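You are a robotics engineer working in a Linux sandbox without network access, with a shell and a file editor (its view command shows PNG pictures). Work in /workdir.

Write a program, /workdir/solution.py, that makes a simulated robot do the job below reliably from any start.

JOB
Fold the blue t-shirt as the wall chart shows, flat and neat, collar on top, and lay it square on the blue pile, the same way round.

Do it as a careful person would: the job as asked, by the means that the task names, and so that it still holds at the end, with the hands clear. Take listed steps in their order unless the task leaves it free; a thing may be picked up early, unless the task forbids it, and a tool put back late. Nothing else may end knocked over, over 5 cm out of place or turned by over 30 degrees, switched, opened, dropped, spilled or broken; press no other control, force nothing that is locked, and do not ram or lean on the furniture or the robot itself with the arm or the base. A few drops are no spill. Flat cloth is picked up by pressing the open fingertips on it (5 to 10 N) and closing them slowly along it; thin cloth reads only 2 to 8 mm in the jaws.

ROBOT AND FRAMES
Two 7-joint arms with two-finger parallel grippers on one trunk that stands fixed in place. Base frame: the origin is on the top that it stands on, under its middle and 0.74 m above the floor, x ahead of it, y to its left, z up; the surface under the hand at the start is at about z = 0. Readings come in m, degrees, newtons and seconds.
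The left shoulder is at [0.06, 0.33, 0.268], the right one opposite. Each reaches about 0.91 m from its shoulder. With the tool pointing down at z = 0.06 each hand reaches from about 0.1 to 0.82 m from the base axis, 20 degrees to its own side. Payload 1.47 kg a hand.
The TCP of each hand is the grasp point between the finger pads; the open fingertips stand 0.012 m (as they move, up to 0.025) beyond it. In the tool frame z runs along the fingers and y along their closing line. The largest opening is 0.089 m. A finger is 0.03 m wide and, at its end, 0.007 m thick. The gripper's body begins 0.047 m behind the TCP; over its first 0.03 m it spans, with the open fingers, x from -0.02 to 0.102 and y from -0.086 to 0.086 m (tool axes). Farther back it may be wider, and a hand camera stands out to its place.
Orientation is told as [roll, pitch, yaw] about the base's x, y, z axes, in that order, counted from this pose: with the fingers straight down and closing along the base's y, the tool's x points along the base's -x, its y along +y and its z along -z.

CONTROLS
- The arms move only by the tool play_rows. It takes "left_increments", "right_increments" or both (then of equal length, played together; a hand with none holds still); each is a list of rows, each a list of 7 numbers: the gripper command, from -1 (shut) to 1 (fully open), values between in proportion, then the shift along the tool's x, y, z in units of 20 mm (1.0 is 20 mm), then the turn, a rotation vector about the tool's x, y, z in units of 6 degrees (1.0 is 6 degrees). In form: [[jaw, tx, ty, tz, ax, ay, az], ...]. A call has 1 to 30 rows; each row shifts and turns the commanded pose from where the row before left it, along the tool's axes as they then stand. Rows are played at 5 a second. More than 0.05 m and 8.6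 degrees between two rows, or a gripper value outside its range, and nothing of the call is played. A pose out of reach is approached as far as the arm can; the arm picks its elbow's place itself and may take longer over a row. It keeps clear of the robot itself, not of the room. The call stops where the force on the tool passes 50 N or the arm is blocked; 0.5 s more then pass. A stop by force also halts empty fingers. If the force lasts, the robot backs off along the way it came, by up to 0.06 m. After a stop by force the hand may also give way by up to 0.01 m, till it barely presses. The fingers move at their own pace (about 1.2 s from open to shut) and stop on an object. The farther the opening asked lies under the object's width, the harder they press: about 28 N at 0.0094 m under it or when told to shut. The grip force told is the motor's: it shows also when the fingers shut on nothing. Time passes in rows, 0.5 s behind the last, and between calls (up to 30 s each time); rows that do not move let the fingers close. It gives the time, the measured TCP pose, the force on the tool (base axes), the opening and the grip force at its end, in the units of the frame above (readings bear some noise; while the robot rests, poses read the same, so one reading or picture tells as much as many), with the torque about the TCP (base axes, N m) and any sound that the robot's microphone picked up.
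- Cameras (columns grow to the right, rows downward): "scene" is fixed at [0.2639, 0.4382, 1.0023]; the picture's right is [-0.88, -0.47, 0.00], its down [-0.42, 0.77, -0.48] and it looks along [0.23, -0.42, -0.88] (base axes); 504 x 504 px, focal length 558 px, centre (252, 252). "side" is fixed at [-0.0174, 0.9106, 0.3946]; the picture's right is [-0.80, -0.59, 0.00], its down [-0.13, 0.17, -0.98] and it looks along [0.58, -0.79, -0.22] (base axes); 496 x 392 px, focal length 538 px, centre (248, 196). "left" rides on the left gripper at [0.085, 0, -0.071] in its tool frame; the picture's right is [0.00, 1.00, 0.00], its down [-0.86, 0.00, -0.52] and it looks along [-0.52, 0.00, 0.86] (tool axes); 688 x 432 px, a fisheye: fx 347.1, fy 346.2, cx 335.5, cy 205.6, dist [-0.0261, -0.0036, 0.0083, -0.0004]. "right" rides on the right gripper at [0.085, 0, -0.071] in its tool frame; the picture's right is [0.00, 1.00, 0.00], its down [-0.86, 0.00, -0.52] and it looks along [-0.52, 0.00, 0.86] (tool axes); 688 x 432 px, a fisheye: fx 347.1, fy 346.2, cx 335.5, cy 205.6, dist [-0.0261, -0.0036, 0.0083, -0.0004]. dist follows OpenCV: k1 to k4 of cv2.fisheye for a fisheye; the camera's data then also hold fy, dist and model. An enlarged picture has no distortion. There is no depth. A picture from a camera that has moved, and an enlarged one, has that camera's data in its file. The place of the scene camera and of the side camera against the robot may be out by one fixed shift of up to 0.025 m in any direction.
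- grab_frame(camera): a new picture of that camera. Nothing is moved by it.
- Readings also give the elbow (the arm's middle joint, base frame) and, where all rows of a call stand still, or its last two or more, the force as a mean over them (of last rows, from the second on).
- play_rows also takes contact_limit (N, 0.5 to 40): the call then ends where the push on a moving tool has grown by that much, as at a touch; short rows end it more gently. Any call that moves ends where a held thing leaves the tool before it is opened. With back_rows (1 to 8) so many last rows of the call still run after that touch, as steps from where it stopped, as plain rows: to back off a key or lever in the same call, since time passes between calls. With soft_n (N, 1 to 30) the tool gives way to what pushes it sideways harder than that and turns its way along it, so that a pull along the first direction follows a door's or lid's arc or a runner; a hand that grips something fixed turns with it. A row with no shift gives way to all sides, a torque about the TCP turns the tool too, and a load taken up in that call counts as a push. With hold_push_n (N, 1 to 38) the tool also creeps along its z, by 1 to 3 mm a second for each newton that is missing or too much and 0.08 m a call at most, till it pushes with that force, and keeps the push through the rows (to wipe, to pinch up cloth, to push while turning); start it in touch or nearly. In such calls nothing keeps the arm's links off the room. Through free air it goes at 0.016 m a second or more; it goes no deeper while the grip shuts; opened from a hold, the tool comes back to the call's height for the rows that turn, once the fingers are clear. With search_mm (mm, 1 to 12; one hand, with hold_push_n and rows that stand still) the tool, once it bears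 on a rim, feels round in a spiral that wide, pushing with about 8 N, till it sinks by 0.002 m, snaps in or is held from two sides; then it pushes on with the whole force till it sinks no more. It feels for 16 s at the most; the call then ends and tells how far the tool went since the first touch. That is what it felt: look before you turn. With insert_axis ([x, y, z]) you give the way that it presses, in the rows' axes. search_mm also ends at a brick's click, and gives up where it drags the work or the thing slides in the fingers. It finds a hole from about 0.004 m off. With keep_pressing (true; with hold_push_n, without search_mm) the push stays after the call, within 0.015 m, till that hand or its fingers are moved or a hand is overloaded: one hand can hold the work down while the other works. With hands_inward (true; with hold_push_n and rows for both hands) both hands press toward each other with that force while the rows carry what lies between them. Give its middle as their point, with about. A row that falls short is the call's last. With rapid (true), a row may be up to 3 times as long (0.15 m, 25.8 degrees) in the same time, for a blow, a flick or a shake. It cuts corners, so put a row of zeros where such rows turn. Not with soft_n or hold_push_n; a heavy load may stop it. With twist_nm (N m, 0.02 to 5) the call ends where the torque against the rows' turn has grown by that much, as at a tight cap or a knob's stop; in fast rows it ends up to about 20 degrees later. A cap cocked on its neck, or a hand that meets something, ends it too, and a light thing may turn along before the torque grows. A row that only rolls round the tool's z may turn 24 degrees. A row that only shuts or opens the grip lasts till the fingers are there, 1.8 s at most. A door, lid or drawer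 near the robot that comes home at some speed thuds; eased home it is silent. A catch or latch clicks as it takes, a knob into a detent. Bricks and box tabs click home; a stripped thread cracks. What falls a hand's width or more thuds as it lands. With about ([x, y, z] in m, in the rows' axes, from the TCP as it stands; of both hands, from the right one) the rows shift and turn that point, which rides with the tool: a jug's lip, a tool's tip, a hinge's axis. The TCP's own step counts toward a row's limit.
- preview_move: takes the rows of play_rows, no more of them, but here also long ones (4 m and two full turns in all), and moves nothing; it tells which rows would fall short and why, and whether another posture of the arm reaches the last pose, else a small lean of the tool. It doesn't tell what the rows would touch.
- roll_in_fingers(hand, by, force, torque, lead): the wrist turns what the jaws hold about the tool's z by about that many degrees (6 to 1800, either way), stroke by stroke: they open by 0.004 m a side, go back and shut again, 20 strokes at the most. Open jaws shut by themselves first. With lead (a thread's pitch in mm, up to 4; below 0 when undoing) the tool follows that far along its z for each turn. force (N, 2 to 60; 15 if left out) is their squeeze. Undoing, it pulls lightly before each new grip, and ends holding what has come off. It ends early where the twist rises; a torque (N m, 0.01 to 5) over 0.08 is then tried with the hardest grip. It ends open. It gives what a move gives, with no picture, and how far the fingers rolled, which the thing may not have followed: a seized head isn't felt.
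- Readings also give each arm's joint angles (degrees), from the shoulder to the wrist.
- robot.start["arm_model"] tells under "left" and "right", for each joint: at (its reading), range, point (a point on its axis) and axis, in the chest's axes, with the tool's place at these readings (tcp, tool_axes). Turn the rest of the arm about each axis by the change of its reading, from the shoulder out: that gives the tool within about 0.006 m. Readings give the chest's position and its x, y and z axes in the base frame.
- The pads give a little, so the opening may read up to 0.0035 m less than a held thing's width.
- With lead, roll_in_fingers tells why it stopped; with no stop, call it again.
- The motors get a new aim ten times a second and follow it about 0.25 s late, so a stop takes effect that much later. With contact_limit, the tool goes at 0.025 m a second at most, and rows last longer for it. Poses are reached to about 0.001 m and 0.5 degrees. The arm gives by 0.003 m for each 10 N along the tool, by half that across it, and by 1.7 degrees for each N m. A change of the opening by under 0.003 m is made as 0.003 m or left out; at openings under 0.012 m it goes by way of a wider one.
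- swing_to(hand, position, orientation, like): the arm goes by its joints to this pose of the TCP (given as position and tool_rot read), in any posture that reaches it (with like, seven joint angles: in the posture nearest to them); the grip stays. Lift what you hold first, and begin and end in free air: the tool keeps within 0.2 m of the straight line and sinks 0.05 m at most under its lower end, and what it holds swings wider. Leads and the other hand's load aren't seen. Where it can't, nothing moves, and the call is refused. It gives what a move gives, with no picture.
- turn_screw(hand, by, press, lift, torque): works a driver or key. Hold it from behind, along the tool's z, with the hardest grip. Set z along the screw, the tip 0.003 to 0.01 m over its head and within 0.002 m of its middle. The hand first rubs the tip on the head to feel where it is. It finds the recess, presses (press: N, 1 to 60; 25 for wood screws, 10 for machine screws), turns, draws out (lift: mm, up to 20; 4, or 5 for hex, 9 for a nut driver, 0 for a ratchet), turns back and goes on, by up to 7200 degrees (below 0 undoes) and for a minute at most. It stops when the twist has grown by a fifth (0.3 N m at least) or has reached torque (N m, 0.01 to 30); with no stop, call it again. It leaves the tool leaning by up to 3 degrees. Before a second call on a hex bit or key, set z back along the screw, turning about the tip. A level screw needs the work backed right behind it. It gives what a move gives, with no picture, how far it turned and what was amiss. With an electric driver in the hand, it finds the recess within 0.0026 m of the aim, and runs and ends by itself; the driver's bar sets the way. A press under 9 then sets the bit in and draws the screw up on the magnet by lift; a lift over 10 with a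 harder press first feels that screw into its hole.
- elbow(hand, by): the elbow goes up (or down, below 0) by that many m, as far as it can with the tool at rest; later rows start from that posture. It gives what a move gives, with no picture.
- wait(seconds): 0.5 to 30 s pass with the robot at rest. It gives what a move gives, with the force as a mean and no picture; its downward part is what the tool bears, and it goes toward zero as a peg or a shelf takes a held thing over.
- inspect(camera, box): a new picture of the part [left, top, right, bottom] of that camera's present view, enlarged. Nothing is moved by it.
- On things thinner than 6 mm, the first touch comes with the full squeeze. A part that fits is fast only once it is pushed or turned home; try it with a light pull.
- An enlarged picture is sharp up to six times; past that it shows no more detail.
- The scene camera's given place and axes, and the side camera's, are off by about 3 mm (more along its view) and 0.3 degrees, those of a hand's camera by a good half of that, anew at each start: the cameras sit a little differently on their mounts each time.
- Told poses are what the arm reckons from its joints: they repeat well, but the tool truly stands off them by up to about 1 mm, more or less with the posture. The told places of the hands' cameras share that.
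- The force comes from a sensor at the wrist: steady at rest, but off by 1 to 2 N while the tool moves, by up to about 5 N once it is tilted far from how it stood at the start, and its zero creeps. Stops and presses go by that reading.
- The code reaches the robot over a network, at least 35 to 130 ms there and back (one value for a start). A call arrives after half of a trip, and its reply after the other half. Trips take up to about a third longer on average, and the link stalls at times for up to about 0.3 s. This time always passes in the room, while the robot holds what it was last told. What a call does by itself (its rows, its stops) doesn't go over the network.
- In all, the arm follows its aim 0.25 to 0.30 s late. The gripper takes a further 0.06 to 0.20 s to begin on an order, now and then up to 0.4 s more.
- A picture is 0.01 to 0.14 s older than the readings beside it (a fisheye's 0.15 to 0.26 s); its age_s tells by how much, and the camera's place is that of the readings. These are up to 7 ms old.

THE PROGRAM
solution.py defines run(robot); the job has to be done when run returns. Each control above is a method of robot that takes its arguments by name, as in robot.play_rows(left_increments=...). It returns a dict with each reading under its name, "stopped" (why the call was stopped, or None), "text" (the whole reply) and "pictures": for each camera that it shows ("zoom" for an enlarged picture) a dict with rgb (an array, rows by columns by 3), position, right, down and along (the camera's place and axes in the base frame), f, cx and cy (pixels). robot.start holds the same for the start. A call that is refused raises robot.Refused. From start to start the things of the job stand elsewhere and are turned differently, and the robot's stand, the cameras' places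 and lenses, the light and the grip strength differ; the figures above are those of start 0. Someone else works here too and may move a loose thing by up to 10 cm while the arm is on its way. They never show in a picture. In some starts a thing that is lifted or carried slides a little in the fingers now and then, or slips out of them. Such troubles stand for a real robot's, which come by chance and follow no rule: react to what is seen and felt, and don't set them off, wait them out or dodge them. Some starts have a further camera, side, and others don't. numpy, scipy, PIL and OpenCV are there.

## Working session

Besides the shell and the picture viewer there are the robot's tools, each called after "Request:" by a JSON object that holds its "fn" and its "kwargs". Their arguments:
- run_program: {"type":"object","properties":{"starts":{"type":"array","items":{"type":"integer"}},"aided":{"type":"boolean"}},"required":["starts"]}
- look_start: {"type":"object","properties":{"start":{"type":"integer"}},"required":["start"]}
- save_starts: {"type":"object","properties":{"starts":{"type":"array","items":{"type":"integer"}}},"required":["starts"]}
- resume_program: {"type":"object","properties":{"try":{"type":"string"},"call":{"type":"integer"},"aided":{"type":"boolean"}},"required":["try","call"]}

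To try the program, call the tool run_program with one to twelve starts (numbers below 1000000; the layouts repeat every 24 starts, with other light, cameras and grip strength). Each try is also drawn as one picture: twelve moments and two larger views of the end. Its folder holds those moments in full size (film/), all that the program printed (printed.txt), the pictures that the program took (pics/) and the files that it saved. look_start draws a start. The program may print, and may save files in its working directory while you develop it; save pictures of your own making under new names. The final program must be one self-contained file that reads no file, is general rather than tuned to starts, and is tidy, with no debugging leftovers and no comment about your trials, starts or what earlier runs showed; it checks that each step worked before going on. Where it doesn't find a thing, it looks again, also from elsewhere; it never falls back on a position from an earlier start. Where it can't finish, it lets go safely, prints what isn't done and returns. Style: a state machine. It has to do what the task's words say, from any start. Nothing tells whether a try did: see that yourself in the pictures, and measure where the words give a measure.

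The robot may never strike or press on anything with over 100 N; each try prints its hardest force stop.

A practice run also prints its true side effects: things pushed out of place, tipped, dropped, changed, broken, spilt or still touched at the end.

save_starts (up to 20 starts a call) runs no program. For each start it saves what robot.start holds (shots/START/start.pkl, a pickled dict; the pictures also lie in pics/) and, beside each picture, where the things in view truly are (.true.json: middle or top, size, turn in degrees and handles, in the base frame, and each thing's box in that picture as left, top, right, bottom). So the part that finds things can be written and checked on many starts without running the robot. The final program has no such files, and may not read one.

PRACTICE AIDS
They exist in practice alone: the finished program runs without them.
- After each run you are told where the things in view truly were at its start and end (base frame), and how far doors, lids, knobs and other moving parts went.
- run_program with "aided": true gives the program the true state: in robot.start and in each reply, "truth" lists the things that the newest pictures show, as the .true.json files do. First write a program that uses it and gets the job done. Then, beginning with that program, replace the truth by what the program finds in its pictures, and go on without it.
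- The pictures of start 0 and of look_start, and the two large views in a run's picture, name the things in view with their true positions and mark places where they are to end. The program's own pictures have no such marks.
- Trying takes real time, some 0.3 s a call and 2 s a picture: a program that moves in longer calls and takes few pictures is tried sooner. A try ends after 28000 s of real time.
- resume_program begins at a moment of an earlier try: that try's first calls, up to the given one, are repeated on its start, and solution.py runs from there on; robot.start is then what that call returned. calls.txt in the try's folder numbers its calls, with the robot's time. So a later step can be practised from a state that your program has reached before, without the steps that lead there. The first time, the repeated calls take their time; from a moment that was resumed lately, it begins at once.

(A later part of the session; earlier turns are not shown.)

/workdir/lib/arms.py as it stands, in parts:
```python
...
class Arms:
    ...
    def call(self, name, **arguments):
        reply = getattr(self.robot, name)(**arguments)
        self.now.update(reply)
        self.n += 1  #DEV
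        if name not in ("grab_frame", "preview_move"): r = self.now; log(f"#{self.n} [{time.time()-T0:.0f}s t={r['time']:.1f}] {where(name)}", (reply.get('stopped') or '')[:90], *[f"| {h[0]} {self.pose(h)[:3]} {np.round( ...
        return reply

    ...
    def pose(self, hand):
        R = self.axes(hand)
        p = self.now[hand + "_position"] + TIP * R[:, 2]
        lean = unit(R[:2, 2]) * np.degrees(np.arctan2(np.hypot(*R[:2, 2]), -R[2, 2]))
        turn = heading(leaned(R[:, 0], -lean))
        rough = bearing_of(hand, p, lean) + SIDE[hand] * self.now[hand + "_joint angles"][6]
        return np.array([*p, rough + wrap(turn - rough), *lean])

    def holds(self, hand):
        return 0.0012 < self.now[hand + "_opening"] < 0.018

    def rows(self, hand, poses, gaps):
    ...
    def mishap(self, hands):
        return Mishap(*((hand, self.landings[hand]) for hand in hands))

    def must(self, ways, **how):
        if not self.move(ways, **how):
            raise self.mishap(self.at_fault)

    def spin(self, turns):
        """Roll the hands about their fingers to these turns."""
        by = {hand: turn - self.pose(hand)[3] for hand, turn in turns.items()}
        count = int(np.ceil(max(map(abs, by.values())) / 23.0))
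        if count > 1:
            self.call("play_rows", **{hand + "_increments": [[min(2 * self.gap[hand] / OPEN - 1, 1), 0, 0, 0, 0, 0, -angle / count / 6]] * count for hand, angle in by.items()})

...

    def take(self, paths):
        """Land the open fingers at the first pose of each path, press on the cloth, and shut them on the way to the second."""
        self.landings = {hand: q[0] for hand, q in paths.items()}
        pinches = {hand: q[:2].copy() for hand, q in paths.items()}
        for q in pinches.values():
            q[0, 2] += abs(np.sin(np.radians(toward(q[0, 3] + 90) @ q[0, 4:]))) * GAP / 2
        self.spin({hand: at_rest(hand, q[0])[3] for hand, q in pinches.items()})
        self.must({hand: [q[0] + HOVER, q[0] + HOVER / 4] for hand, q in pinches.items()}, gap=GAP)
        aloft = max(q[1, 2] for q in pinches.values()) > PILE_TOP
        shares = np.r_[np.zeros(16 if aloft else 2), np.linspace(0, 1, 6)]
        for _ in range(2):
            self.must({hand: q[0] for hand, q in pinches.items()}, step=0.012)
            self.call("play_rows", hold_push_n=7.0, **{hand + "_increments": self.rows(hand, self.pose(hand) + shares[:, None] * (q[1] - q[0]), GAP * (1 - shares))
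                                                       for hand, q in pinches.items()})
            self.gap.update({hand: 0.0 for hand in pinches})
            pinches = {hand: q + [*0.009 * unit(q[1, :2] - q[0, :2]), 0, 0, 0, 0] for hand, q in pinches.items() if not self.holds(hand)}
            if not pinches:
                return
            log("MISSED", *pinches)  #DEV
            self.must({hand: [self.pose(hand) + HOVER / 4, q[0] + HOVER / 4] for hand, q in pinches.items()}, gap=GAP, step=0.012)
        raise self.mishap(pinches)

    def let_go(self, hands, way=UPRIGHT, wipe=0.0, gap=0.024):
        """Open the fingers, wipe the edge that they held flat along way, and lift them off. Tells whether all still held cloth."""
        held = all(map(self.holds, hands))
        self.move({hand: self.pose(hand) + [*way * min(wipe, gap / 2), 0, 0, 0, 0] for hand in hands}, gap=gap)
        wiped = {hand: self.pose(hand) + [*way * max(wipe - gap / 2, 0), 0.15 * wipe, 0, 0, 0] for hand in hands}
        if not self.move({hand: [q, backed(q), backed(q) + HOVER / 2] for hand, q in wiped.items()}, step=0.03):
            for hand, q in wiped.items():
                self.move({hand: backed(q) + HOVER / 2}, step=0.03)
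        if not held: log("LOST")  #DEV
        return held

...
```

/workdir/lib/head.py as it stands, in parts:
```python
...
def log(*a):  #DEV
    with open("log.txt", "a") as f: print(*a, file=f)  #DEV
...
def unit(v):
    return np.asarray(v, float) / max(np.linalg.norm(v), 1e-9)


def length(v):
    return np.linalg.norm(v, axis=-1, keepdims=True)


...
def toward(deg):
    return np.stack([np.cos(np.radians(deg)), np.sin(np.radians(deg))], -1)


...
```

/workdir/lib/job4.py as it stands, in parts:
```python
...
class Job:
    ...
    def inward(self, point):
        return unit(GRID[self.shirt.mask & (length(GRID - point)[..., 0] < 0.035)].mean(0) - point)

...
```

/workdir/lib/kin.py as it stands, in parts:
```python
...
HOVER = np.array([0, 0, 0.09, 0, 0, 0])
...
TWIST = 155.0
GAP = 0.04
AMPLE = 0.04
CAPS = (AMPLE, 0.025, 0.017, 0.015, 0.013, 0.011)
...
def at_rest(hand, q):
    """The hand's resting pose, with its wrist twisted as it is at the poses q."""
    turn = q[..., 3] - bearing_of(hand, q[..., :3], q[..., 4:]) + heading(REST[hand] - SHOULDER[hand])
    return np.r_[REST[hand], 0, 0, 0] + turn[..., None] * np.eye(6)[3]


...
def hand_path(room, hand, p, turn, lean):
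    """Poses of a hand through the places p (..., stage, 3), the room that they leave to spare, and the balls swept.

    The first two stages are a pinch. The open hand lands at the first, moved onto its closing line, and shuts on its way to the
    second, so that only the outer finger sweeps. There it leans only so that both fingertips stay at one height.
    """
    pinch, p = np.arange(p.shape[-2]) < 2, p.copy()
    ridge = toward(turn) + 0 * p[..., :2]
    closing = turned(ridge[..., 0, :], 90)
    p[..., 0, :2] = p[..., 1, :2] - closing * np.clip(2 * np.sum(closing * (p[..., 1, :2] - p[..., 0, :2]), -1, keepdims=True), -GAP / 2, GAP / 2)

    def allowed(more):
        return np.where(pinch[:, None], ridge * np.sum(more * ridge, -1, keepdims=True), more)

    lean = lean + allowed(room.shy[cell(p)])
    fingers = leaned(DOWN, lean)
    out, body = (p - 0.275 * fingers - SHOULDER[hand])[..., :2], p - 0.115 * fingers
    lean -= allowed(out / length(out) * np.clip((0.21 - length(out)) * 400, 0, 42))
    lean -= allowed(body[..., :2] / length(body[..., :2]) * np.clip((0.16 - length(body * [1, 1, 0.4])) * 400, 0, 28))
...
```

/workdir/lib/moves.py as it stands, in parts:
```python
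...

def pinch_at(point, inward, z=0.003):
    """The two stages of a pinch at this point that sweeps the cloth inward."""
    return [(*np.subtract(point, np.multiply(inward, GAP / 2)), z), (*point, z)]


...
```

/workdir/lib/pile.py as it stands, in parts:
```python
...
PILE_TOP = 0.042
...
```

View /workdir/v/a.png

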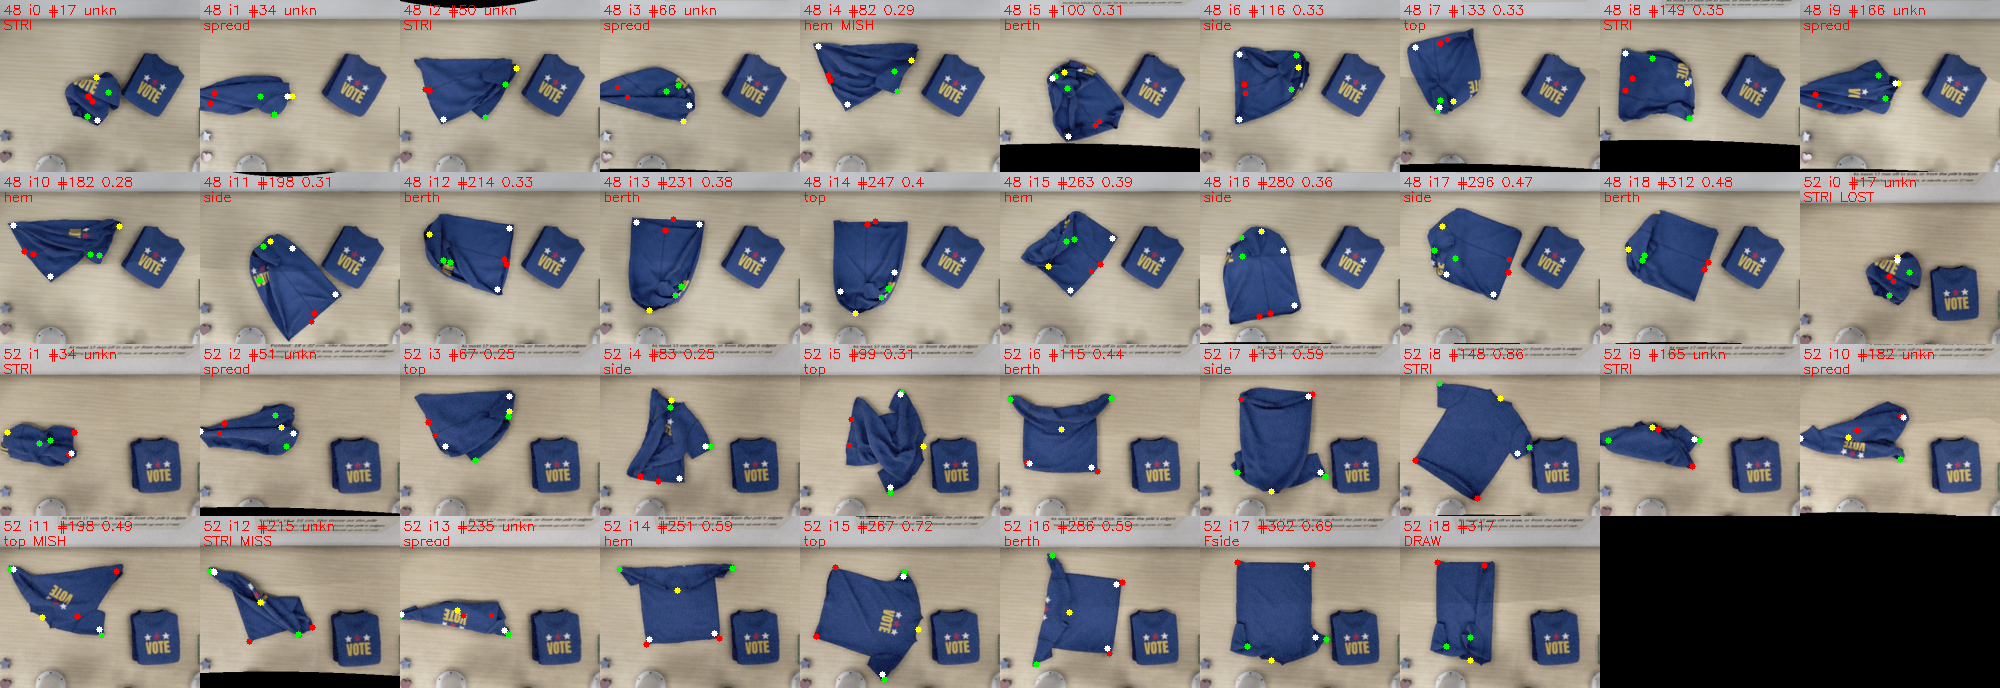

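```bash
cd /workdir; sed -n 100,207p lib/exp.py; ls runs | grep -E "^01[2-47]"; grep -n "take" runs/018_start55/log.txt | tail -8 | cut -c1-220
```

```text
        self.look(placed((0.3, 0), pose))

    def turn(self, bite=0.025, tilt=10, inset=0.015, wide=0.002, z1=0.012, far=0.02, gap=0.04, share=1.0, drag=0.02):
        pose, size = self.measure(self.pose)
        vs = self.sides(pose, size[0] - 0.08, size[0] - 0.035) - [inset, -inset]
        us = [self.edge(pose, v, 1) - bite for v in vs]
        log("TURN", vs, us, size)
        hang = np.mean(us); top = self.pile_top
        arcs = []
        for u, v, s in zip(us, vs, (1, -1)):
            w = v + s * wide
            up = in_frames(pose, [(u, v, 0.006), (u - 0.01, w, 0.025), (0.35 * hang, w, 0.7 * hang), (0.1 * hang, w, hang + top + 0.03)])
            u0 = u - size[0] / 2
            down = in_frames(self.pile, [(u0 - hang - drag, -w, hang + top + 0.03), (u0 - hang - drag + 0.01, -w, hang + top - 0.005), (u0 - drag - 0.025, -w, top + z1 + 0.03), (u0, -w, top + z1)])
            arcs.append(np.vstack([up, down]))
        ways = np.r_[[pose[2] + 180] * 4, [pose[2] + 180 + wrap(self.pile[2] - pose[2] - 180)] * 4]
        inward = toward(pose[2] + 180)
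        paths = self.pair(*arcs, ways, inward * np.array([1, 1, 0, 0, 0, 0, 0, 0])[:, None] * tilt)
        self.grab(paths, {hand: inward for hand in HANDS}, gap, share)
        self.snap('turnpinch', HANDS)
        self.carry({hand: q[1:5] for hand, q in paths.items()}, "lift", ease=4, step=0.04)
        self.snap('turnmid')
        self.carry({hand: q[5:] for hand, q in paths.items()}, "lay", ease=2, step=0.03)
        self.snap('turnend', HANDS)
        self.release(toward(self.pile[2]), far)
        self.final()

    def turn_side(self, bite=0.025, splay=12, back=0.025, wide=0.0, z1=0.012, far=0.02, gap=0.04, share=1.0, drag=0.01, lean0=0, lean1=40, roll=0, cams=(0, 0)):
        pose, size = self.measure(self.pose)
        vs = self.sides(pose, size[0] - 0.08, size[0] - 0.035)
        us = [self.edge(pose, v, 1) - back for v in vs - [0.01, -0.01]]
        vs = vs - [bite, -bite]
        log("TURN", vs, us, size)
        hang = np.mean(us); top = self.pile_top
        ways = np.r_[[pose[2] + 180] * 4, [pose[2] + 180 + wrap(self.pile[2] - pose[2] - 180)] * 4]
        paths, inward = {}, {}
        for u, v, s in zip(us, vs, (1, -1)):
            hand = 'right' if s > 0 else 'left'
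            w = v + s * wide
            up = in_frames(pose, [(u, v, 0.004), (u - 0.01, w, 0.025), (0.35 * hang, w, 0.7 * hang), (0.1 * hang, w, hang + top + 0.03)])
            u0 = u - size[0] / 2
            down = in_frames(self.pile, [(u0 - hang - drag, -w, hang + top + 0.03), (u0 - hang - drag + 0.01, -w, hang + top - 0.005), (u0 - drag - 0.025, -w, top + z1 + 0.03), (u0, -w, top + z1)])
            p = np.vstack([up, down])
            inw = toward(ways - 90 * SIDE[hand])
            rolled = roll * np.array([0, 0, 0.4, 0.5, 0.5, 0.55, 1, 1])
            lean = inw * (splay + 0.15 * np.minimum(rolled, roll - rolled))[:, None] + toward(ways) * np.array([lean0, lean0, 0, 0, -lean1 * 0.1, -lean1 * 0.1, -lean1, -lean1])[:, None]
            q, spare, cov = hand_path(self.room, hand, p, wrap(ways[0]) + ways - ways[0] + cams[hand == 'right'] + SIDE[hand] * rolled, lean)
            log("PLAN", hand, round(float(spare), 3), np.round(q[:, 3:]).tolist())
            paths[hand], inward[hand] = q, inw[0]
        self.grab(paths, inward, gap, share)
        self.snap('turnpinch', HANDS)
        self.carry({hand: q[1:5] for hand, q in paths.items()}, "lift", ease=4, step=0.04)
        self.snap('turnmid', HANDS)
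        self.carry({hand: q[5:] for hand, q in paths.items()}, "lay", ease=2, step=0.03)
        self.snap('turnend', HANDS)
        A = self.arms
        out = {hand: toward(self.pile[2] + 90 * SIDE[hand]) for hand in HANDS}
        A.move({hand: A.pose(hand) + np.r_[out[hand] * 0.012, 0, 0, 0, 0] for hand in HANDS}, gap=0.024, tag="open")
        A.move({hand: [A.pose(hand) + np.r_[out[hand] * far + toward(self.pile[2]) * d, z, 0, 0, 0] for d, z in ((0, 0.005), (0.02, 0.03), (0.04, 0.09))] for hand in HANDS}, step=0.025, tag="away")
        self.final()

    def turn_fold(self, bite=0.025, tilt=0, inset=0.025, wide=0.002, z1=0.014, far=0.01, gap=0.045, share=1.0, drag=0.05, step=0.048, lean1=0, snap=False):
        pose, size = self.measure(self.pose)
        vs = self.sides(pose, 0.02, 0.07) - [inset, -inset]
        us = [self.edge(pose, v, -1) + bite for v in vs]
        log("TURN", vs, us, size)
        hang = size[0] - np.mean(us); top = self.pile_top
        arcs = []
        for u, v, s in zip(us, vs, (1, -1)):
            w = v + s * wide
            up = in_frames(pose, [(u, v, 0.006), (u + 0.01, w, 0.025), (u + 0.6 * hang, w, 0.75 * hang), (u + 0.8 * hang, w, hang + top + 0.02)])
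            u0 = -size[0] / 2 + 0.008
            w = -s * ((vs[0] - vs[1]) / 2 + wide)
            down = in_frames(self.pile, [(u0 + hang + drag, w, hang + top + 0.02), (u0 + hang + drag - 0.02, w, hang + top - 0.01), (u0 + drag + 0.03, w, top + z1 + 0.04), (u0, w, top + z1)])
            arcs.append(np.vstack([up, down]))
        ways = np.r_[[pose[2]] * 4, [pose[2] + wrap(self.pile[2] - pose[2] - 180)] * 4]
        inward = toward(pose[2])
        paths = self.pair(*arcs, ways, toward(ways) * np.array([tilt, tilt, 0, 0, 0, 0, -lean1, -lean1])[:, None])
        self.grab(paths, {hand: inward for hand in HANDS}, gap, share)
        if snap:
            self.carry({hand: q[1:5] for hand, q in paths.items()}, "lift", ease=3, step=step)
            self.snap('turnmid', HANDS)
            self.carry({hand: q[5:] for hand, q in paths.items()}, "lay", ease=2, step=step)
        else:
            self.carry({hand: q[1:] for hand, q in paths.items()}, "lift", ease=2, step=step)
        self.snap('turnend', HANDS)
        A = self.arms; way = -toward(self.pile[2])
        A.move({hand: A.pose(hand) + np.r_[way * 0.008, 0, 0, 0, 0] for hand in HANDS}, gap=0.022, tag="open")
        A.move({hand: [A.pose(hand) + np.r_[way * d, z, 0, 0, 0] for d, z in ((0.004, 0.02), (-0.02, 0.05), (-0.05, 0.09))] for hand in HANDS}, step=0.025, tag="away")
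        self.final()

    def final(self):
        A = self.arms
        self.rest()
        for lean in (36, 8):
            A.move({"right": [*(np.array([*self.pile[:2], 0.42]) - tool_axes(0, (lean, 0)) @ CAMERA_ON_HAND), 0, lean, 0]}, rest=1, tag="look")
            A.picture("right")
        log("END", self.truth())
        self.snap('end', at=np.r_[self.pile[:2], 0.05])

def run(robot):
    import traceback
    try:
        job = Exp(robot)
        job.restore('011_start18', ('005_left', '007_left'), [0.615, 0.151, -169.655])
        script(job)
    except Exception:
        log(traceback.format_exc())
012_start18
013_start18
014_start18
017_start42
261:#221 [3291s t=424.8] take/spin  | l [0.269 0.24  0.38 ] [77  0  0] F[0.7, 0.1, -0.5] w88.4 | r [ 0.302 -0.24   0.379] [-106    0    0] F[0.0, 0.4, 0.1] w88.7
262:#222 [3297s t=428.2] transfer/take  | l [0.63  0.162 0.027] [85 -7  0] F[0.6, 0.3, -1.0] w39.6 | r [0.608 0.031 0.029] [-95  -7   1] F[0.1, 0.3, -0.1] w39.6
263:#223 [3306s t=429.3] transfer/take  | l [0.633 0.166 0.007] [85 -7  1] F[0.6, 0.2, -0.4] w40.0 | r [0.609 0.029 0.007] [-95  -7   1] F[0.0, 0.3, 0.2] w39.6
264:#224 [3341s t=431.6] transfer/take  | l [0.616 0.166 0.004] [85 -6  1] F[2.9, 0.2, 7.2] w5.6 | r [0.591 0.031 0.003] [-95  -7   1] F[1.5, 0.3, 8.8] w5.2
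282:#243 [3471s t=459.6] take/spin  | l [0.27 0.24 0.38] [-105    0    0] F[0.6, -0.1, -0.8] w88.7 | r [ 0.3   -0.241  0.379] [-120    0    0] F[0.1, 0.3, 0.0] w88.7
283:#244 [3478s t=462.5] transfer/take  | l [0.39  0.189 0.032] [-95  -1 -14] F[-0.4, -0.1, -0.6] w39.6 | r [0.378 0.058 0.032] [-95   1  14] F[-0.1, 0.4, 0.3] w40.0
284:#245 [3492s t=463.6] transfer/take  | l [0.391 0.188 0.01 ] [-95  -1 -14] F[-0.8, 0.3, 5.5] w40.0 | r [0.377 0.057 0.011] [-95   1  14] F[-0.6, 0.3, 2.5] w40.0
285:#246 [3537s t=466.1] transfer/take  | l [0.374 0.189 0.011] [-95   0 -14] F[1.6, -0.2, 4.7] w2.3 | r [0.36  0.059 0.011] [-95   2  14] F[2.0, 0.2, 6.5] w3.6
```

```bash
cd /workdir; for r in 018_start49 018_start53 018_start56 018_start55 018_start57 016_start29 016_start34 016_start43; do echo $r; awk '/^TURN/{f=1} /^END/{if(f)exit} f&&/take|carry/&&!/spin/' runs/$r/log.txt | sed -E 's/\[[0-9]+s t=/[/; s/ +/ /g; s/\b0\.([0-9])/.\1/g' | tail -3 | cut -c1-190; done; for r in 012 013 014; do echo $r; grep -E "^TURN|pinch|shut" runs/${r}_start18/log.txt | sed -E 's/ +/ /g; s/\b0\.([0-9])/.\1/g' | cut -c1-200; done; ls runs/012_start18 runs/012_start18/pics | head -60
```

```text
018_start49
#195 [343.4] transfer/take | l [.231 .078 .01 ] [-48 7 -8] F[.0, .2, 4.0] w40.5 | r [ .318 -.014 .01 ] [-48 -9 11] F[.3, .9, 2.3] w40.1
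#196 [345.7] transfer/take | l [.218 .064 .01 ] [-48 7 -8] F[2.8, 1.3, 7.8] w7.1 | r [ .305 -.025 .009] [-48 -9 11] F[1.5, 2.1, 6.1] w6.8
#197 [351.8] transfer/carry | l [ .393 -.157 .058] [-21 13 -5] F[2.6, 1.7, 3.7] w6.8 | r [ .514 -.206 .059] [-21 -13 5] F[-.5, 2.6, 1.3] w5.4
018_start53
#274 [502.8] transfer/take | l [.322 .144 .01 ] [ 86 -1 -14] F[-.5, -.2, 1.0] w39.6 | r [.308 .006 .011] [-94 1 14] F[-.5, -.6, 6.6] w40.9
#275 [505.0] transfer/take | l [.303 .143 .008] [ 86 -1 -14] F[1.1, .0, 7.2] w5.2 | r [.29 .008 .012] [-94 2 14] F[1.9, -.1, 6.5] w5.9
#276 [511.4] transfer/carry | l [ .26 -.18 .057] [ 88 3 -14] F[1.0, -1.9, 1.1] w4.0 | r [ .291 -.321 .058] [-77 -3 14] F[.9, 2.3, 2.3] w4.9
018_start56
#231 [467.0] transfer/take | l [.5 .396 .009] [ 20 -13 -5] F[1.4, -2.7, 7.3] w8.0 | r [.379 .352 .01 ] [19 13 5] F[.6, -2.5, 7.6] w6.7
#232 [474.2] transfer/carry | l [.126 .047 .062] [81 0 -8] F[2.9, -1.3, 1.1] w7.1 | r [ .181 -.079 .062] [115 -8 10] F[-.6, 1.6, 1.0] w5.7
#233 [475.1] transfer/carry | l [.118 .042 .058] [80 -1 -9] F[4.0, -1.0, 2.5] w7.1 | r [ .176 -.082 .06 ] [114 -8 10] F[-.9, 2.3, 1.4] w5.7
018_start55
#245 [463.6] transfer/take | l [.391 .188 .01 ] [-95 -1 -14] F[-.8, .3, 5.5] w40.0 | r [.377 .057 .011] [-95 1 14] F[-.6, .3, 2.5] w40.0
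#246 [466.1] transfer/take | l [.374 .189 .011] [-95 0 -14] F[1.6, -.2, 4.7] w2.3 | r [.36 .059 .011] [-95 2 14] F[2.0, .2, 6.5] w3.6
#247 [472.6] transfer/carry | l [ .222 -.097 .059] [-102 -3 -14] F[.4, -.7, -.7] w2.3 | r [ .197 -.232 .055] [-101 -29 5] F[.4, 1.0, .7] w2.3
018_start57
#153 [272.7] transfer/take | l [.342 .189 .008] [101 0 0] F[-.7, .6, 6.7] w40.8 | r [.37 .058 .008] [-79 0 0] F[-1.1, -.5, 5.4] w40.3
#154 [275.3] transfer/take | l [.325 .184 .009] [101 0 0] F[1.7, .1, 5.1] w4.1 | r [.353 .055 .01 ] [-79 0 0] F[2.1, .3, 6.6] w2.9
#155 [281.4] transfer/carry | l [ .233 -.221 .054] [83 0 0] F[1.3, -.3, 1.2] w2.9 | r [ .284 -.352 .053] [-68 -4 0] F[.0, .6, .2] w1.9
016_start29
#171 [317.9] lay_packet/take | l [.362 .241 .01 ] [-87 1 -14] F[-.2, .2, 1.3] w44.8 | r [.37 .101 .01 ] [-87 0 14] F[.1, -.5, 4.3] w45.2
#172 [320.1] lay_packet/take | l [.341 .24 .009] [-87 2 -14] F[1.7, .3, 5.9] w5.2 | r [.351 .102 .012] [-88 0 15] F[2.1, -.3, 8.6] w6.8
#173 [326.0] lay_packet/carry | l [ .272 -.173 .058] [-79 3 -14] F[1.7, .1, 1.7] w3.6 | r [ .3 -.317 .059] [-79 -3 13] F[1.3, 1.4, 2.2] w6.4
016_start34
#252 [468.2] lay_packet/take | l [.511 .294 .01 ] [ 27 -12 -6] F[-.1, -.4, 2.6] w44.8 | r [.387 .227 .011] [26 13 6] F[.8, -.3, 2.2] w44.8
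#253 [470.6] lay_packet/take | l [.502 .312 .01 ] [ 26 -12 -6] F[.3, -2.7, 7.1] w4.9 | r [.379 .249 .01 ] [26 13 7] F[1.7, -1.6, 8.0] w6.1
#254 [477.2] lay_packet/carry | l [ .242 -.014 .056] [ 59 -7 -12] F[.0, -1.2, .1] w4.2 | r [ .17 -.14 .057] [59 -3 -6] F[1.5, -.3, 1.8] w5.3
016_start43
#300 [576.3] lay_packet/take | l [.383 .214 .01 ] [-92 -1 -14] F[.5, .2, 3.3] w44.7 | r [.377 .083 .01 ] [-92 1 14] F[-.2, -.7, 1.1] w44.7
#301 [578.5] lay_packet/take | l [.362 .215 .011] [-92 0 -14] F[2.2, -1.0, 6.8] w6.5 | r [.357 .086 .01 ] [-92 1 14] F[1.6, -.1, 5.6] w6.8
#302 [583.5] lay_packet/carry | l [ .164 -.038 .058] [-84 2 -14] F[1.4, -1.7, 2.3] w4.7 | r [ .178 -.173 .055] [-84 -12 -2] F[2.2, 2.1, 4.2] w6.8
012
#9 [1110s t=218.4] pinch | l [.585 .235 .004] [104 -6 -16] F[1.3, 1.3, 7.1] w2.9 | r [.618 .076 .006] [104 -14 17] F[2.1, .5, 6.1] w1.9
TURN [ .086 -.086] [np.float64(.19951485221851487), np.float64(.20113566975125416)] [.238 .204]
#37 [1266s t=246.0] pinch | l [.238 .156 .004] [102 8 10] F[-2.3, .0, 5.2] w5.3 | r [ .279 -.009 .006] [-77 7 16] F[.0, .0, 3.0] w2.4
013
#9 [41s t=217.9] pinch | l [.585 .235 .004] [104 -6 -16] F[2.1, 1.0, 5.7] w2.9 | r [.62 .074 .006] [103 -14 18] F[3.0, .3, 6.7] w2.4
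TURN [ .076 -.076] [np.float64(.1830171929324884), np.float64(.18770192860529206)] [.213 .202]
#36 [191s t=246.8] pinch | l [.23 .145 .009] [ 14 -14 -16] F[-1.5, 2.6, 10.0] w6.0 | r [.272 0. .006] [14 -3 12] F[.7, -1.8, 7.3] w3.6
014
TURN [ .073 -.074] [np.float64(.02800392263203704), np.float64(.03278060218562673)] [.214 .202]
#9 [221s t=246.6] pinch | l [.384 .18 .009] [104 1 0] F[1.4, .6, 6.9] w6.7 | r [.423 .04 .01 ] [-76 1 0] F[1.7, 1.0, 6.3] w7.2
runs/012_start18:
calls.txt
film
film.png
log.txt
pics
printed.txt
solution.py
x009_hempinch_left.jpg
x010_hempinch_right.jpg
x012_hempinch_side.jpg
x014_hempinch_scene.jpg
x017_hemmid_side.jpg
x018_hemmid_scene.jpg
x020_hemend_left.jpg
x021_hemend_right.jpg
x022_hemend_side.jpg
x023_hemend_scene.jpg
x037_turnpinch_left.jpg
x038_turnpinch_right.jpg
x039_turnpinch_side.jpg
x040_turnpinch_scene.jpg
x042_turnmid_side.jpg
x043_turnmid_scene.jpg

runs/012_start18/pics:
140_left.json
140_left.png
142_left.json
142_left.png
149_left.json
149_left.png
150_right.json
150_right.png
151_side.json
151_side.png
152_zoom.json
152_zoom.png
153_scene.json
153_scene.png
154_zoom.json
154_zoom.png
157_zoom.json
157_zoom.png
158_zoom.json
158_zoom.png
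160_left.json
160_left.png
161_right.json
161_right.png
162_zoom.json
162_zoom.png
163_zoom.json
163_zoom.png
170_left.json
170_left.png
172_left.json
172_left.png
179_left.json
179_left.png
```

```bash
cd /workdir; grep -E "^PACKET" runs/016_start29/log.txt | head -2; sed -n 158,166p runs/016_start29/calls.txt | cut -c1-150; ls runs/016_start29/pics | grep -E "^000"; sed -n 1,45p lib/exp.py | grep -n -A14 "def snap"; grep -E "^PACKET" runs/018_start57/log.txt; grep -n "" runs/018_start57/calls.txt | sed -n '140,152p' | cut -c1-120;  ls runs/018_start57/pics | grep -E "^000"
python3 - <<'EOF'
s=open('/workdir/lib/kin.py').read()
s=s.replace('''    p[..., 0, :2] = p[..., 1, :2] - closing * np.clip(2 * np.sum(closing * (p[..., 1, :2] - p[..., 0, :2]), -1, keepdims=True), -GAP / 2, GAP / 2)
''','''    sweep = p[..., 1, :2] - p[..., 0, :2]
    p[..., 0, :2] = p[..., 1, :2] - closing * np.clip(2 * np.sum(closing * sweep, -1, keepdims=True), -length(sweep), length(sweep))
''')
open('/workdir/lib/kin.py','w').write(s)
s=open('/workdir/lib/moves.py').read()
s=s.replace('''def pinch_at(point, inward, z=0.003):
    """The two stages of a pinch at this point that sweeps the cloth inward."""
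    return [(*np.subtract(point, np.multiply(inward, GAP / 2)), z), (*point, z)]''','''def pinch_at(point, inward, z=0.003, gap=GAP):
    """The two stages of a pinch at this point that sweeps the cloth inward."""
    return [(*np.subtract(point, np.multiply(inward, gap / 2)), z), (*point, z)]''')
open('/workdir/lib/moves.py','w').write(s)
s=open('/workdir/lib/arms.py').read()
a=s.index('    def take('); b=s.index('    def let_go(')
s=s[:a]+'''    def take(self, paths, thick=THIN):
        """Land the open fingers at the first pose of each path, press on the cloth, and shut them on the way to the second.

        A hand that then holds less than thick tries again, a little farther in.
        """
        self.landings = {hand: q[0] for hand, q in paths.items()}
        pinches = {hand: q[:2].copy() for hand, q in paths.items()}
        gap = max(GAP, *(2 * np.linalg.norm(q[1, :2] - q[0, :2]) for q in pinches.values()))
        for q in pinches.values():
            q[0, 2] += abs(np.sin(np.radians(toward(q[0, 3] + 90) @ q[0, 4:]))) * gap / 2
        self.spin({hand: at_rest(hand, q[0])[3] for hand, q in pinches.items()})
        self.must({hand: [q[0] + HOVER, q[0] + HOVER / 4] for hand, q in pinches.items()}, gap=gap)
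        aloft = max(q[1, 2] for q in pinches.values()) > PILE_TOP
        shares = np.r_[np.zeros(16 if aloft else 2), np.linspace(0, 1, 6)]
        for _ in range(2):
            self.must({hand: q[0] for hand, q in pinches.items()}, step=0.012)
            self.call("play_rows", hold_push_n=7.0, **{hand + "_increments": self.rows(hand, self.pose(hand) + shares[:, None] * (q[1] - q[0]), gap * (1 - shares))
                                                       for hand, q in pinches.items()})
            self.gap.update({hand: 0.0 for hand in pinches})
            pinches = {hand: q + [*0.009 * unit(q[1, :2] - q[0, :2]), 0, 0, 0, 0] for hand, q in pinches.items() if not self.holds(hand, thick)}
            if not pinches:
                return
            log("MISSED", *pinches)  #DEV
            self.must({hand: [self.pose(hand) + HOVER / 4, q[0] + HOVER / 4] for hand, q in pinches.items()}, gap=gap, step=0.012)
        raise self.mishap(pinches)

'''+s[b:]
s=s.replace('''    def holds(self, hand):
        return 0.0012 < self.now[hand + "_opening"] < 0.018''','''    def holds(self, hand, thick=THIN):
        return thick < self.now[hand + "_opening"] < 0.02''')
open('/workdir/lib/arms.py','w').write(s)
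s=open('/workdir/lib/kin.py').read()
s=s.replace("GAP = 0.04\n","GAP, THIN = 0.04, 0.0012\n")
open('/workdir/lib/kin.py','w').write(s)
EOF
```

```text
PACKET [  0.369   0.171 182.765] moved [ 0.008 -0.009] [0.231 0.19 ] out 0.004 fill 0.945
158 302.6 s grab_frame
159 304.3 s play_rows
160 304.4 s grab_frame
161 306.0 s play_rows
162 307.0 s play_rows
163 309.0 s play_rows
164 309.1 s grab_frame
165 310.8 s play_rows
166 310.9 s grab_frame
000_left.json
000_left.png
000_right.json
000_right.png
000_scene.json
000_scene.png
000_side.json
000_side.png
15:    def snap(self, tag, hands=(), at=None):
16-        A = self.arms
17-        for hand in hands: cv2.imwrite(f'x{A.n:03d}_{tag}_{hand}.jpg', A.picture(hand)['rgb'][:420, 100:580, ::-1])
18-        at = np.mean([A.pose(h)[:3] for h in HANDS], 0) * [1, 1, 0.55] if at is None else at
19-        for cam in ('side', 'scene'):
20-            try:
21-                c = self.fixed.get(cam) or A.call('grab_frame', camera=cam)['pictures'][cam]
22-            except A.robot.Refused: continue
23-            self.fixed[cam] = c
24-            q = (at - np.array(c['position'])) @ np.array([c['right'], c['down'], c['along']]).T
25-            u, v, r = c['cx'] + c['f'] * q[0] / q[2], c['cy'] + c['f'] * q[1] / q[2], c['f'] * 0.2 / q[2]
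26-            H, W = c['rgb'].shape[:2]
27-            box = [int(np.clip(x, 0, m)) for x, m in zip((u - r, v - r, u + r, v + r), (W, H, W, H))]
28-            if box[2] - box[0] < 30 or box[3] - box[1] < 30: continue
29-            cv2.imwrite(f'x{A.n:03d}_{tag}_{cam}.jpg', A.call('inspect', camera=cam, box=box)['pictures']['zoom']['rgb'][..., ::-1])
PACKET [   0.361    0.124 -169.109] at [ 0.246 -0.009] [0.214 0.185] out 0.002 fill 0.948
140:140 257.8 s grab_frame
141:141 259.4 s play_rows
142:142 259.5 s grab_frame
143:143 261.3 s play_rows
144:144 262.3 s play_rows
145:145 264.2 s play_rows
146:146 264.3 s grab_frame
147:147 265.9 s play_rows
148:148 266.0 s grab_frame
149:149 266.9 s play_rows
150:150 267.1 s preview_move
151:151 268.8 s play_rows
152:152 271.7 s play_rows
000_left.json
000_left.png
000_right.json
000_right.png
000_scene.json
000_scene.png
000_side.json
000_side.png
```

```bash
cd /workdir; ls; ls lib; wc -l lib/*.py
```

```text
__pycache__
e1.py
e2.py
e3.py
e4.py
fz.py
lg.py
lib
log.txt
old
pics
runs
shots
solution.py
sq.py
start0
t.py
t10.py
t11.py
t12.py
t13.py
t14.py
t15.py
t16.py
t17.py
t18.py
t19.py
t2.py
t20.py
t21.py
t22.py
t23.py
t3.py
t4.py
t5.py
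t6.py
t7.py
t8.py
t9.py
v
x.py
z.py
arms.py
base.py
build.sh
cam.py
dev.py
e15.py
e17.py
exp.py
head.py
job1.py
job2.py
job2core.py
job3.py
job4.py
kin.py
mock.py
mont.py
moves.py
pile.py
runs.py
s.py
see.py
shape.py
shirt.py
vis.py
   191 lib/arms.py
   108 lib/base.py
    29 lib/cam.py
    34 lib/dev.py
    37 lib/e15.py
    32 lib/e17.py
   207 lib/exp.py
    57 lib/head.py
   418 lib/job1.py
   444 lib/job2.py
   423 lib/job2core.py
   506 lib/job3.py
   487 lib/job4.py
   175 lib/kin.py
    60 lib/mock.py
    13 lib/mont.py
   219 lib/moves.py
    41 lib/pile.py
    34 lib/runs.py
     3 lib/s.py
   111 lib/see.py
    89 lib/shape.py
   111 lib/shirt.py
    34 lib/vis.py
  3863 total
```

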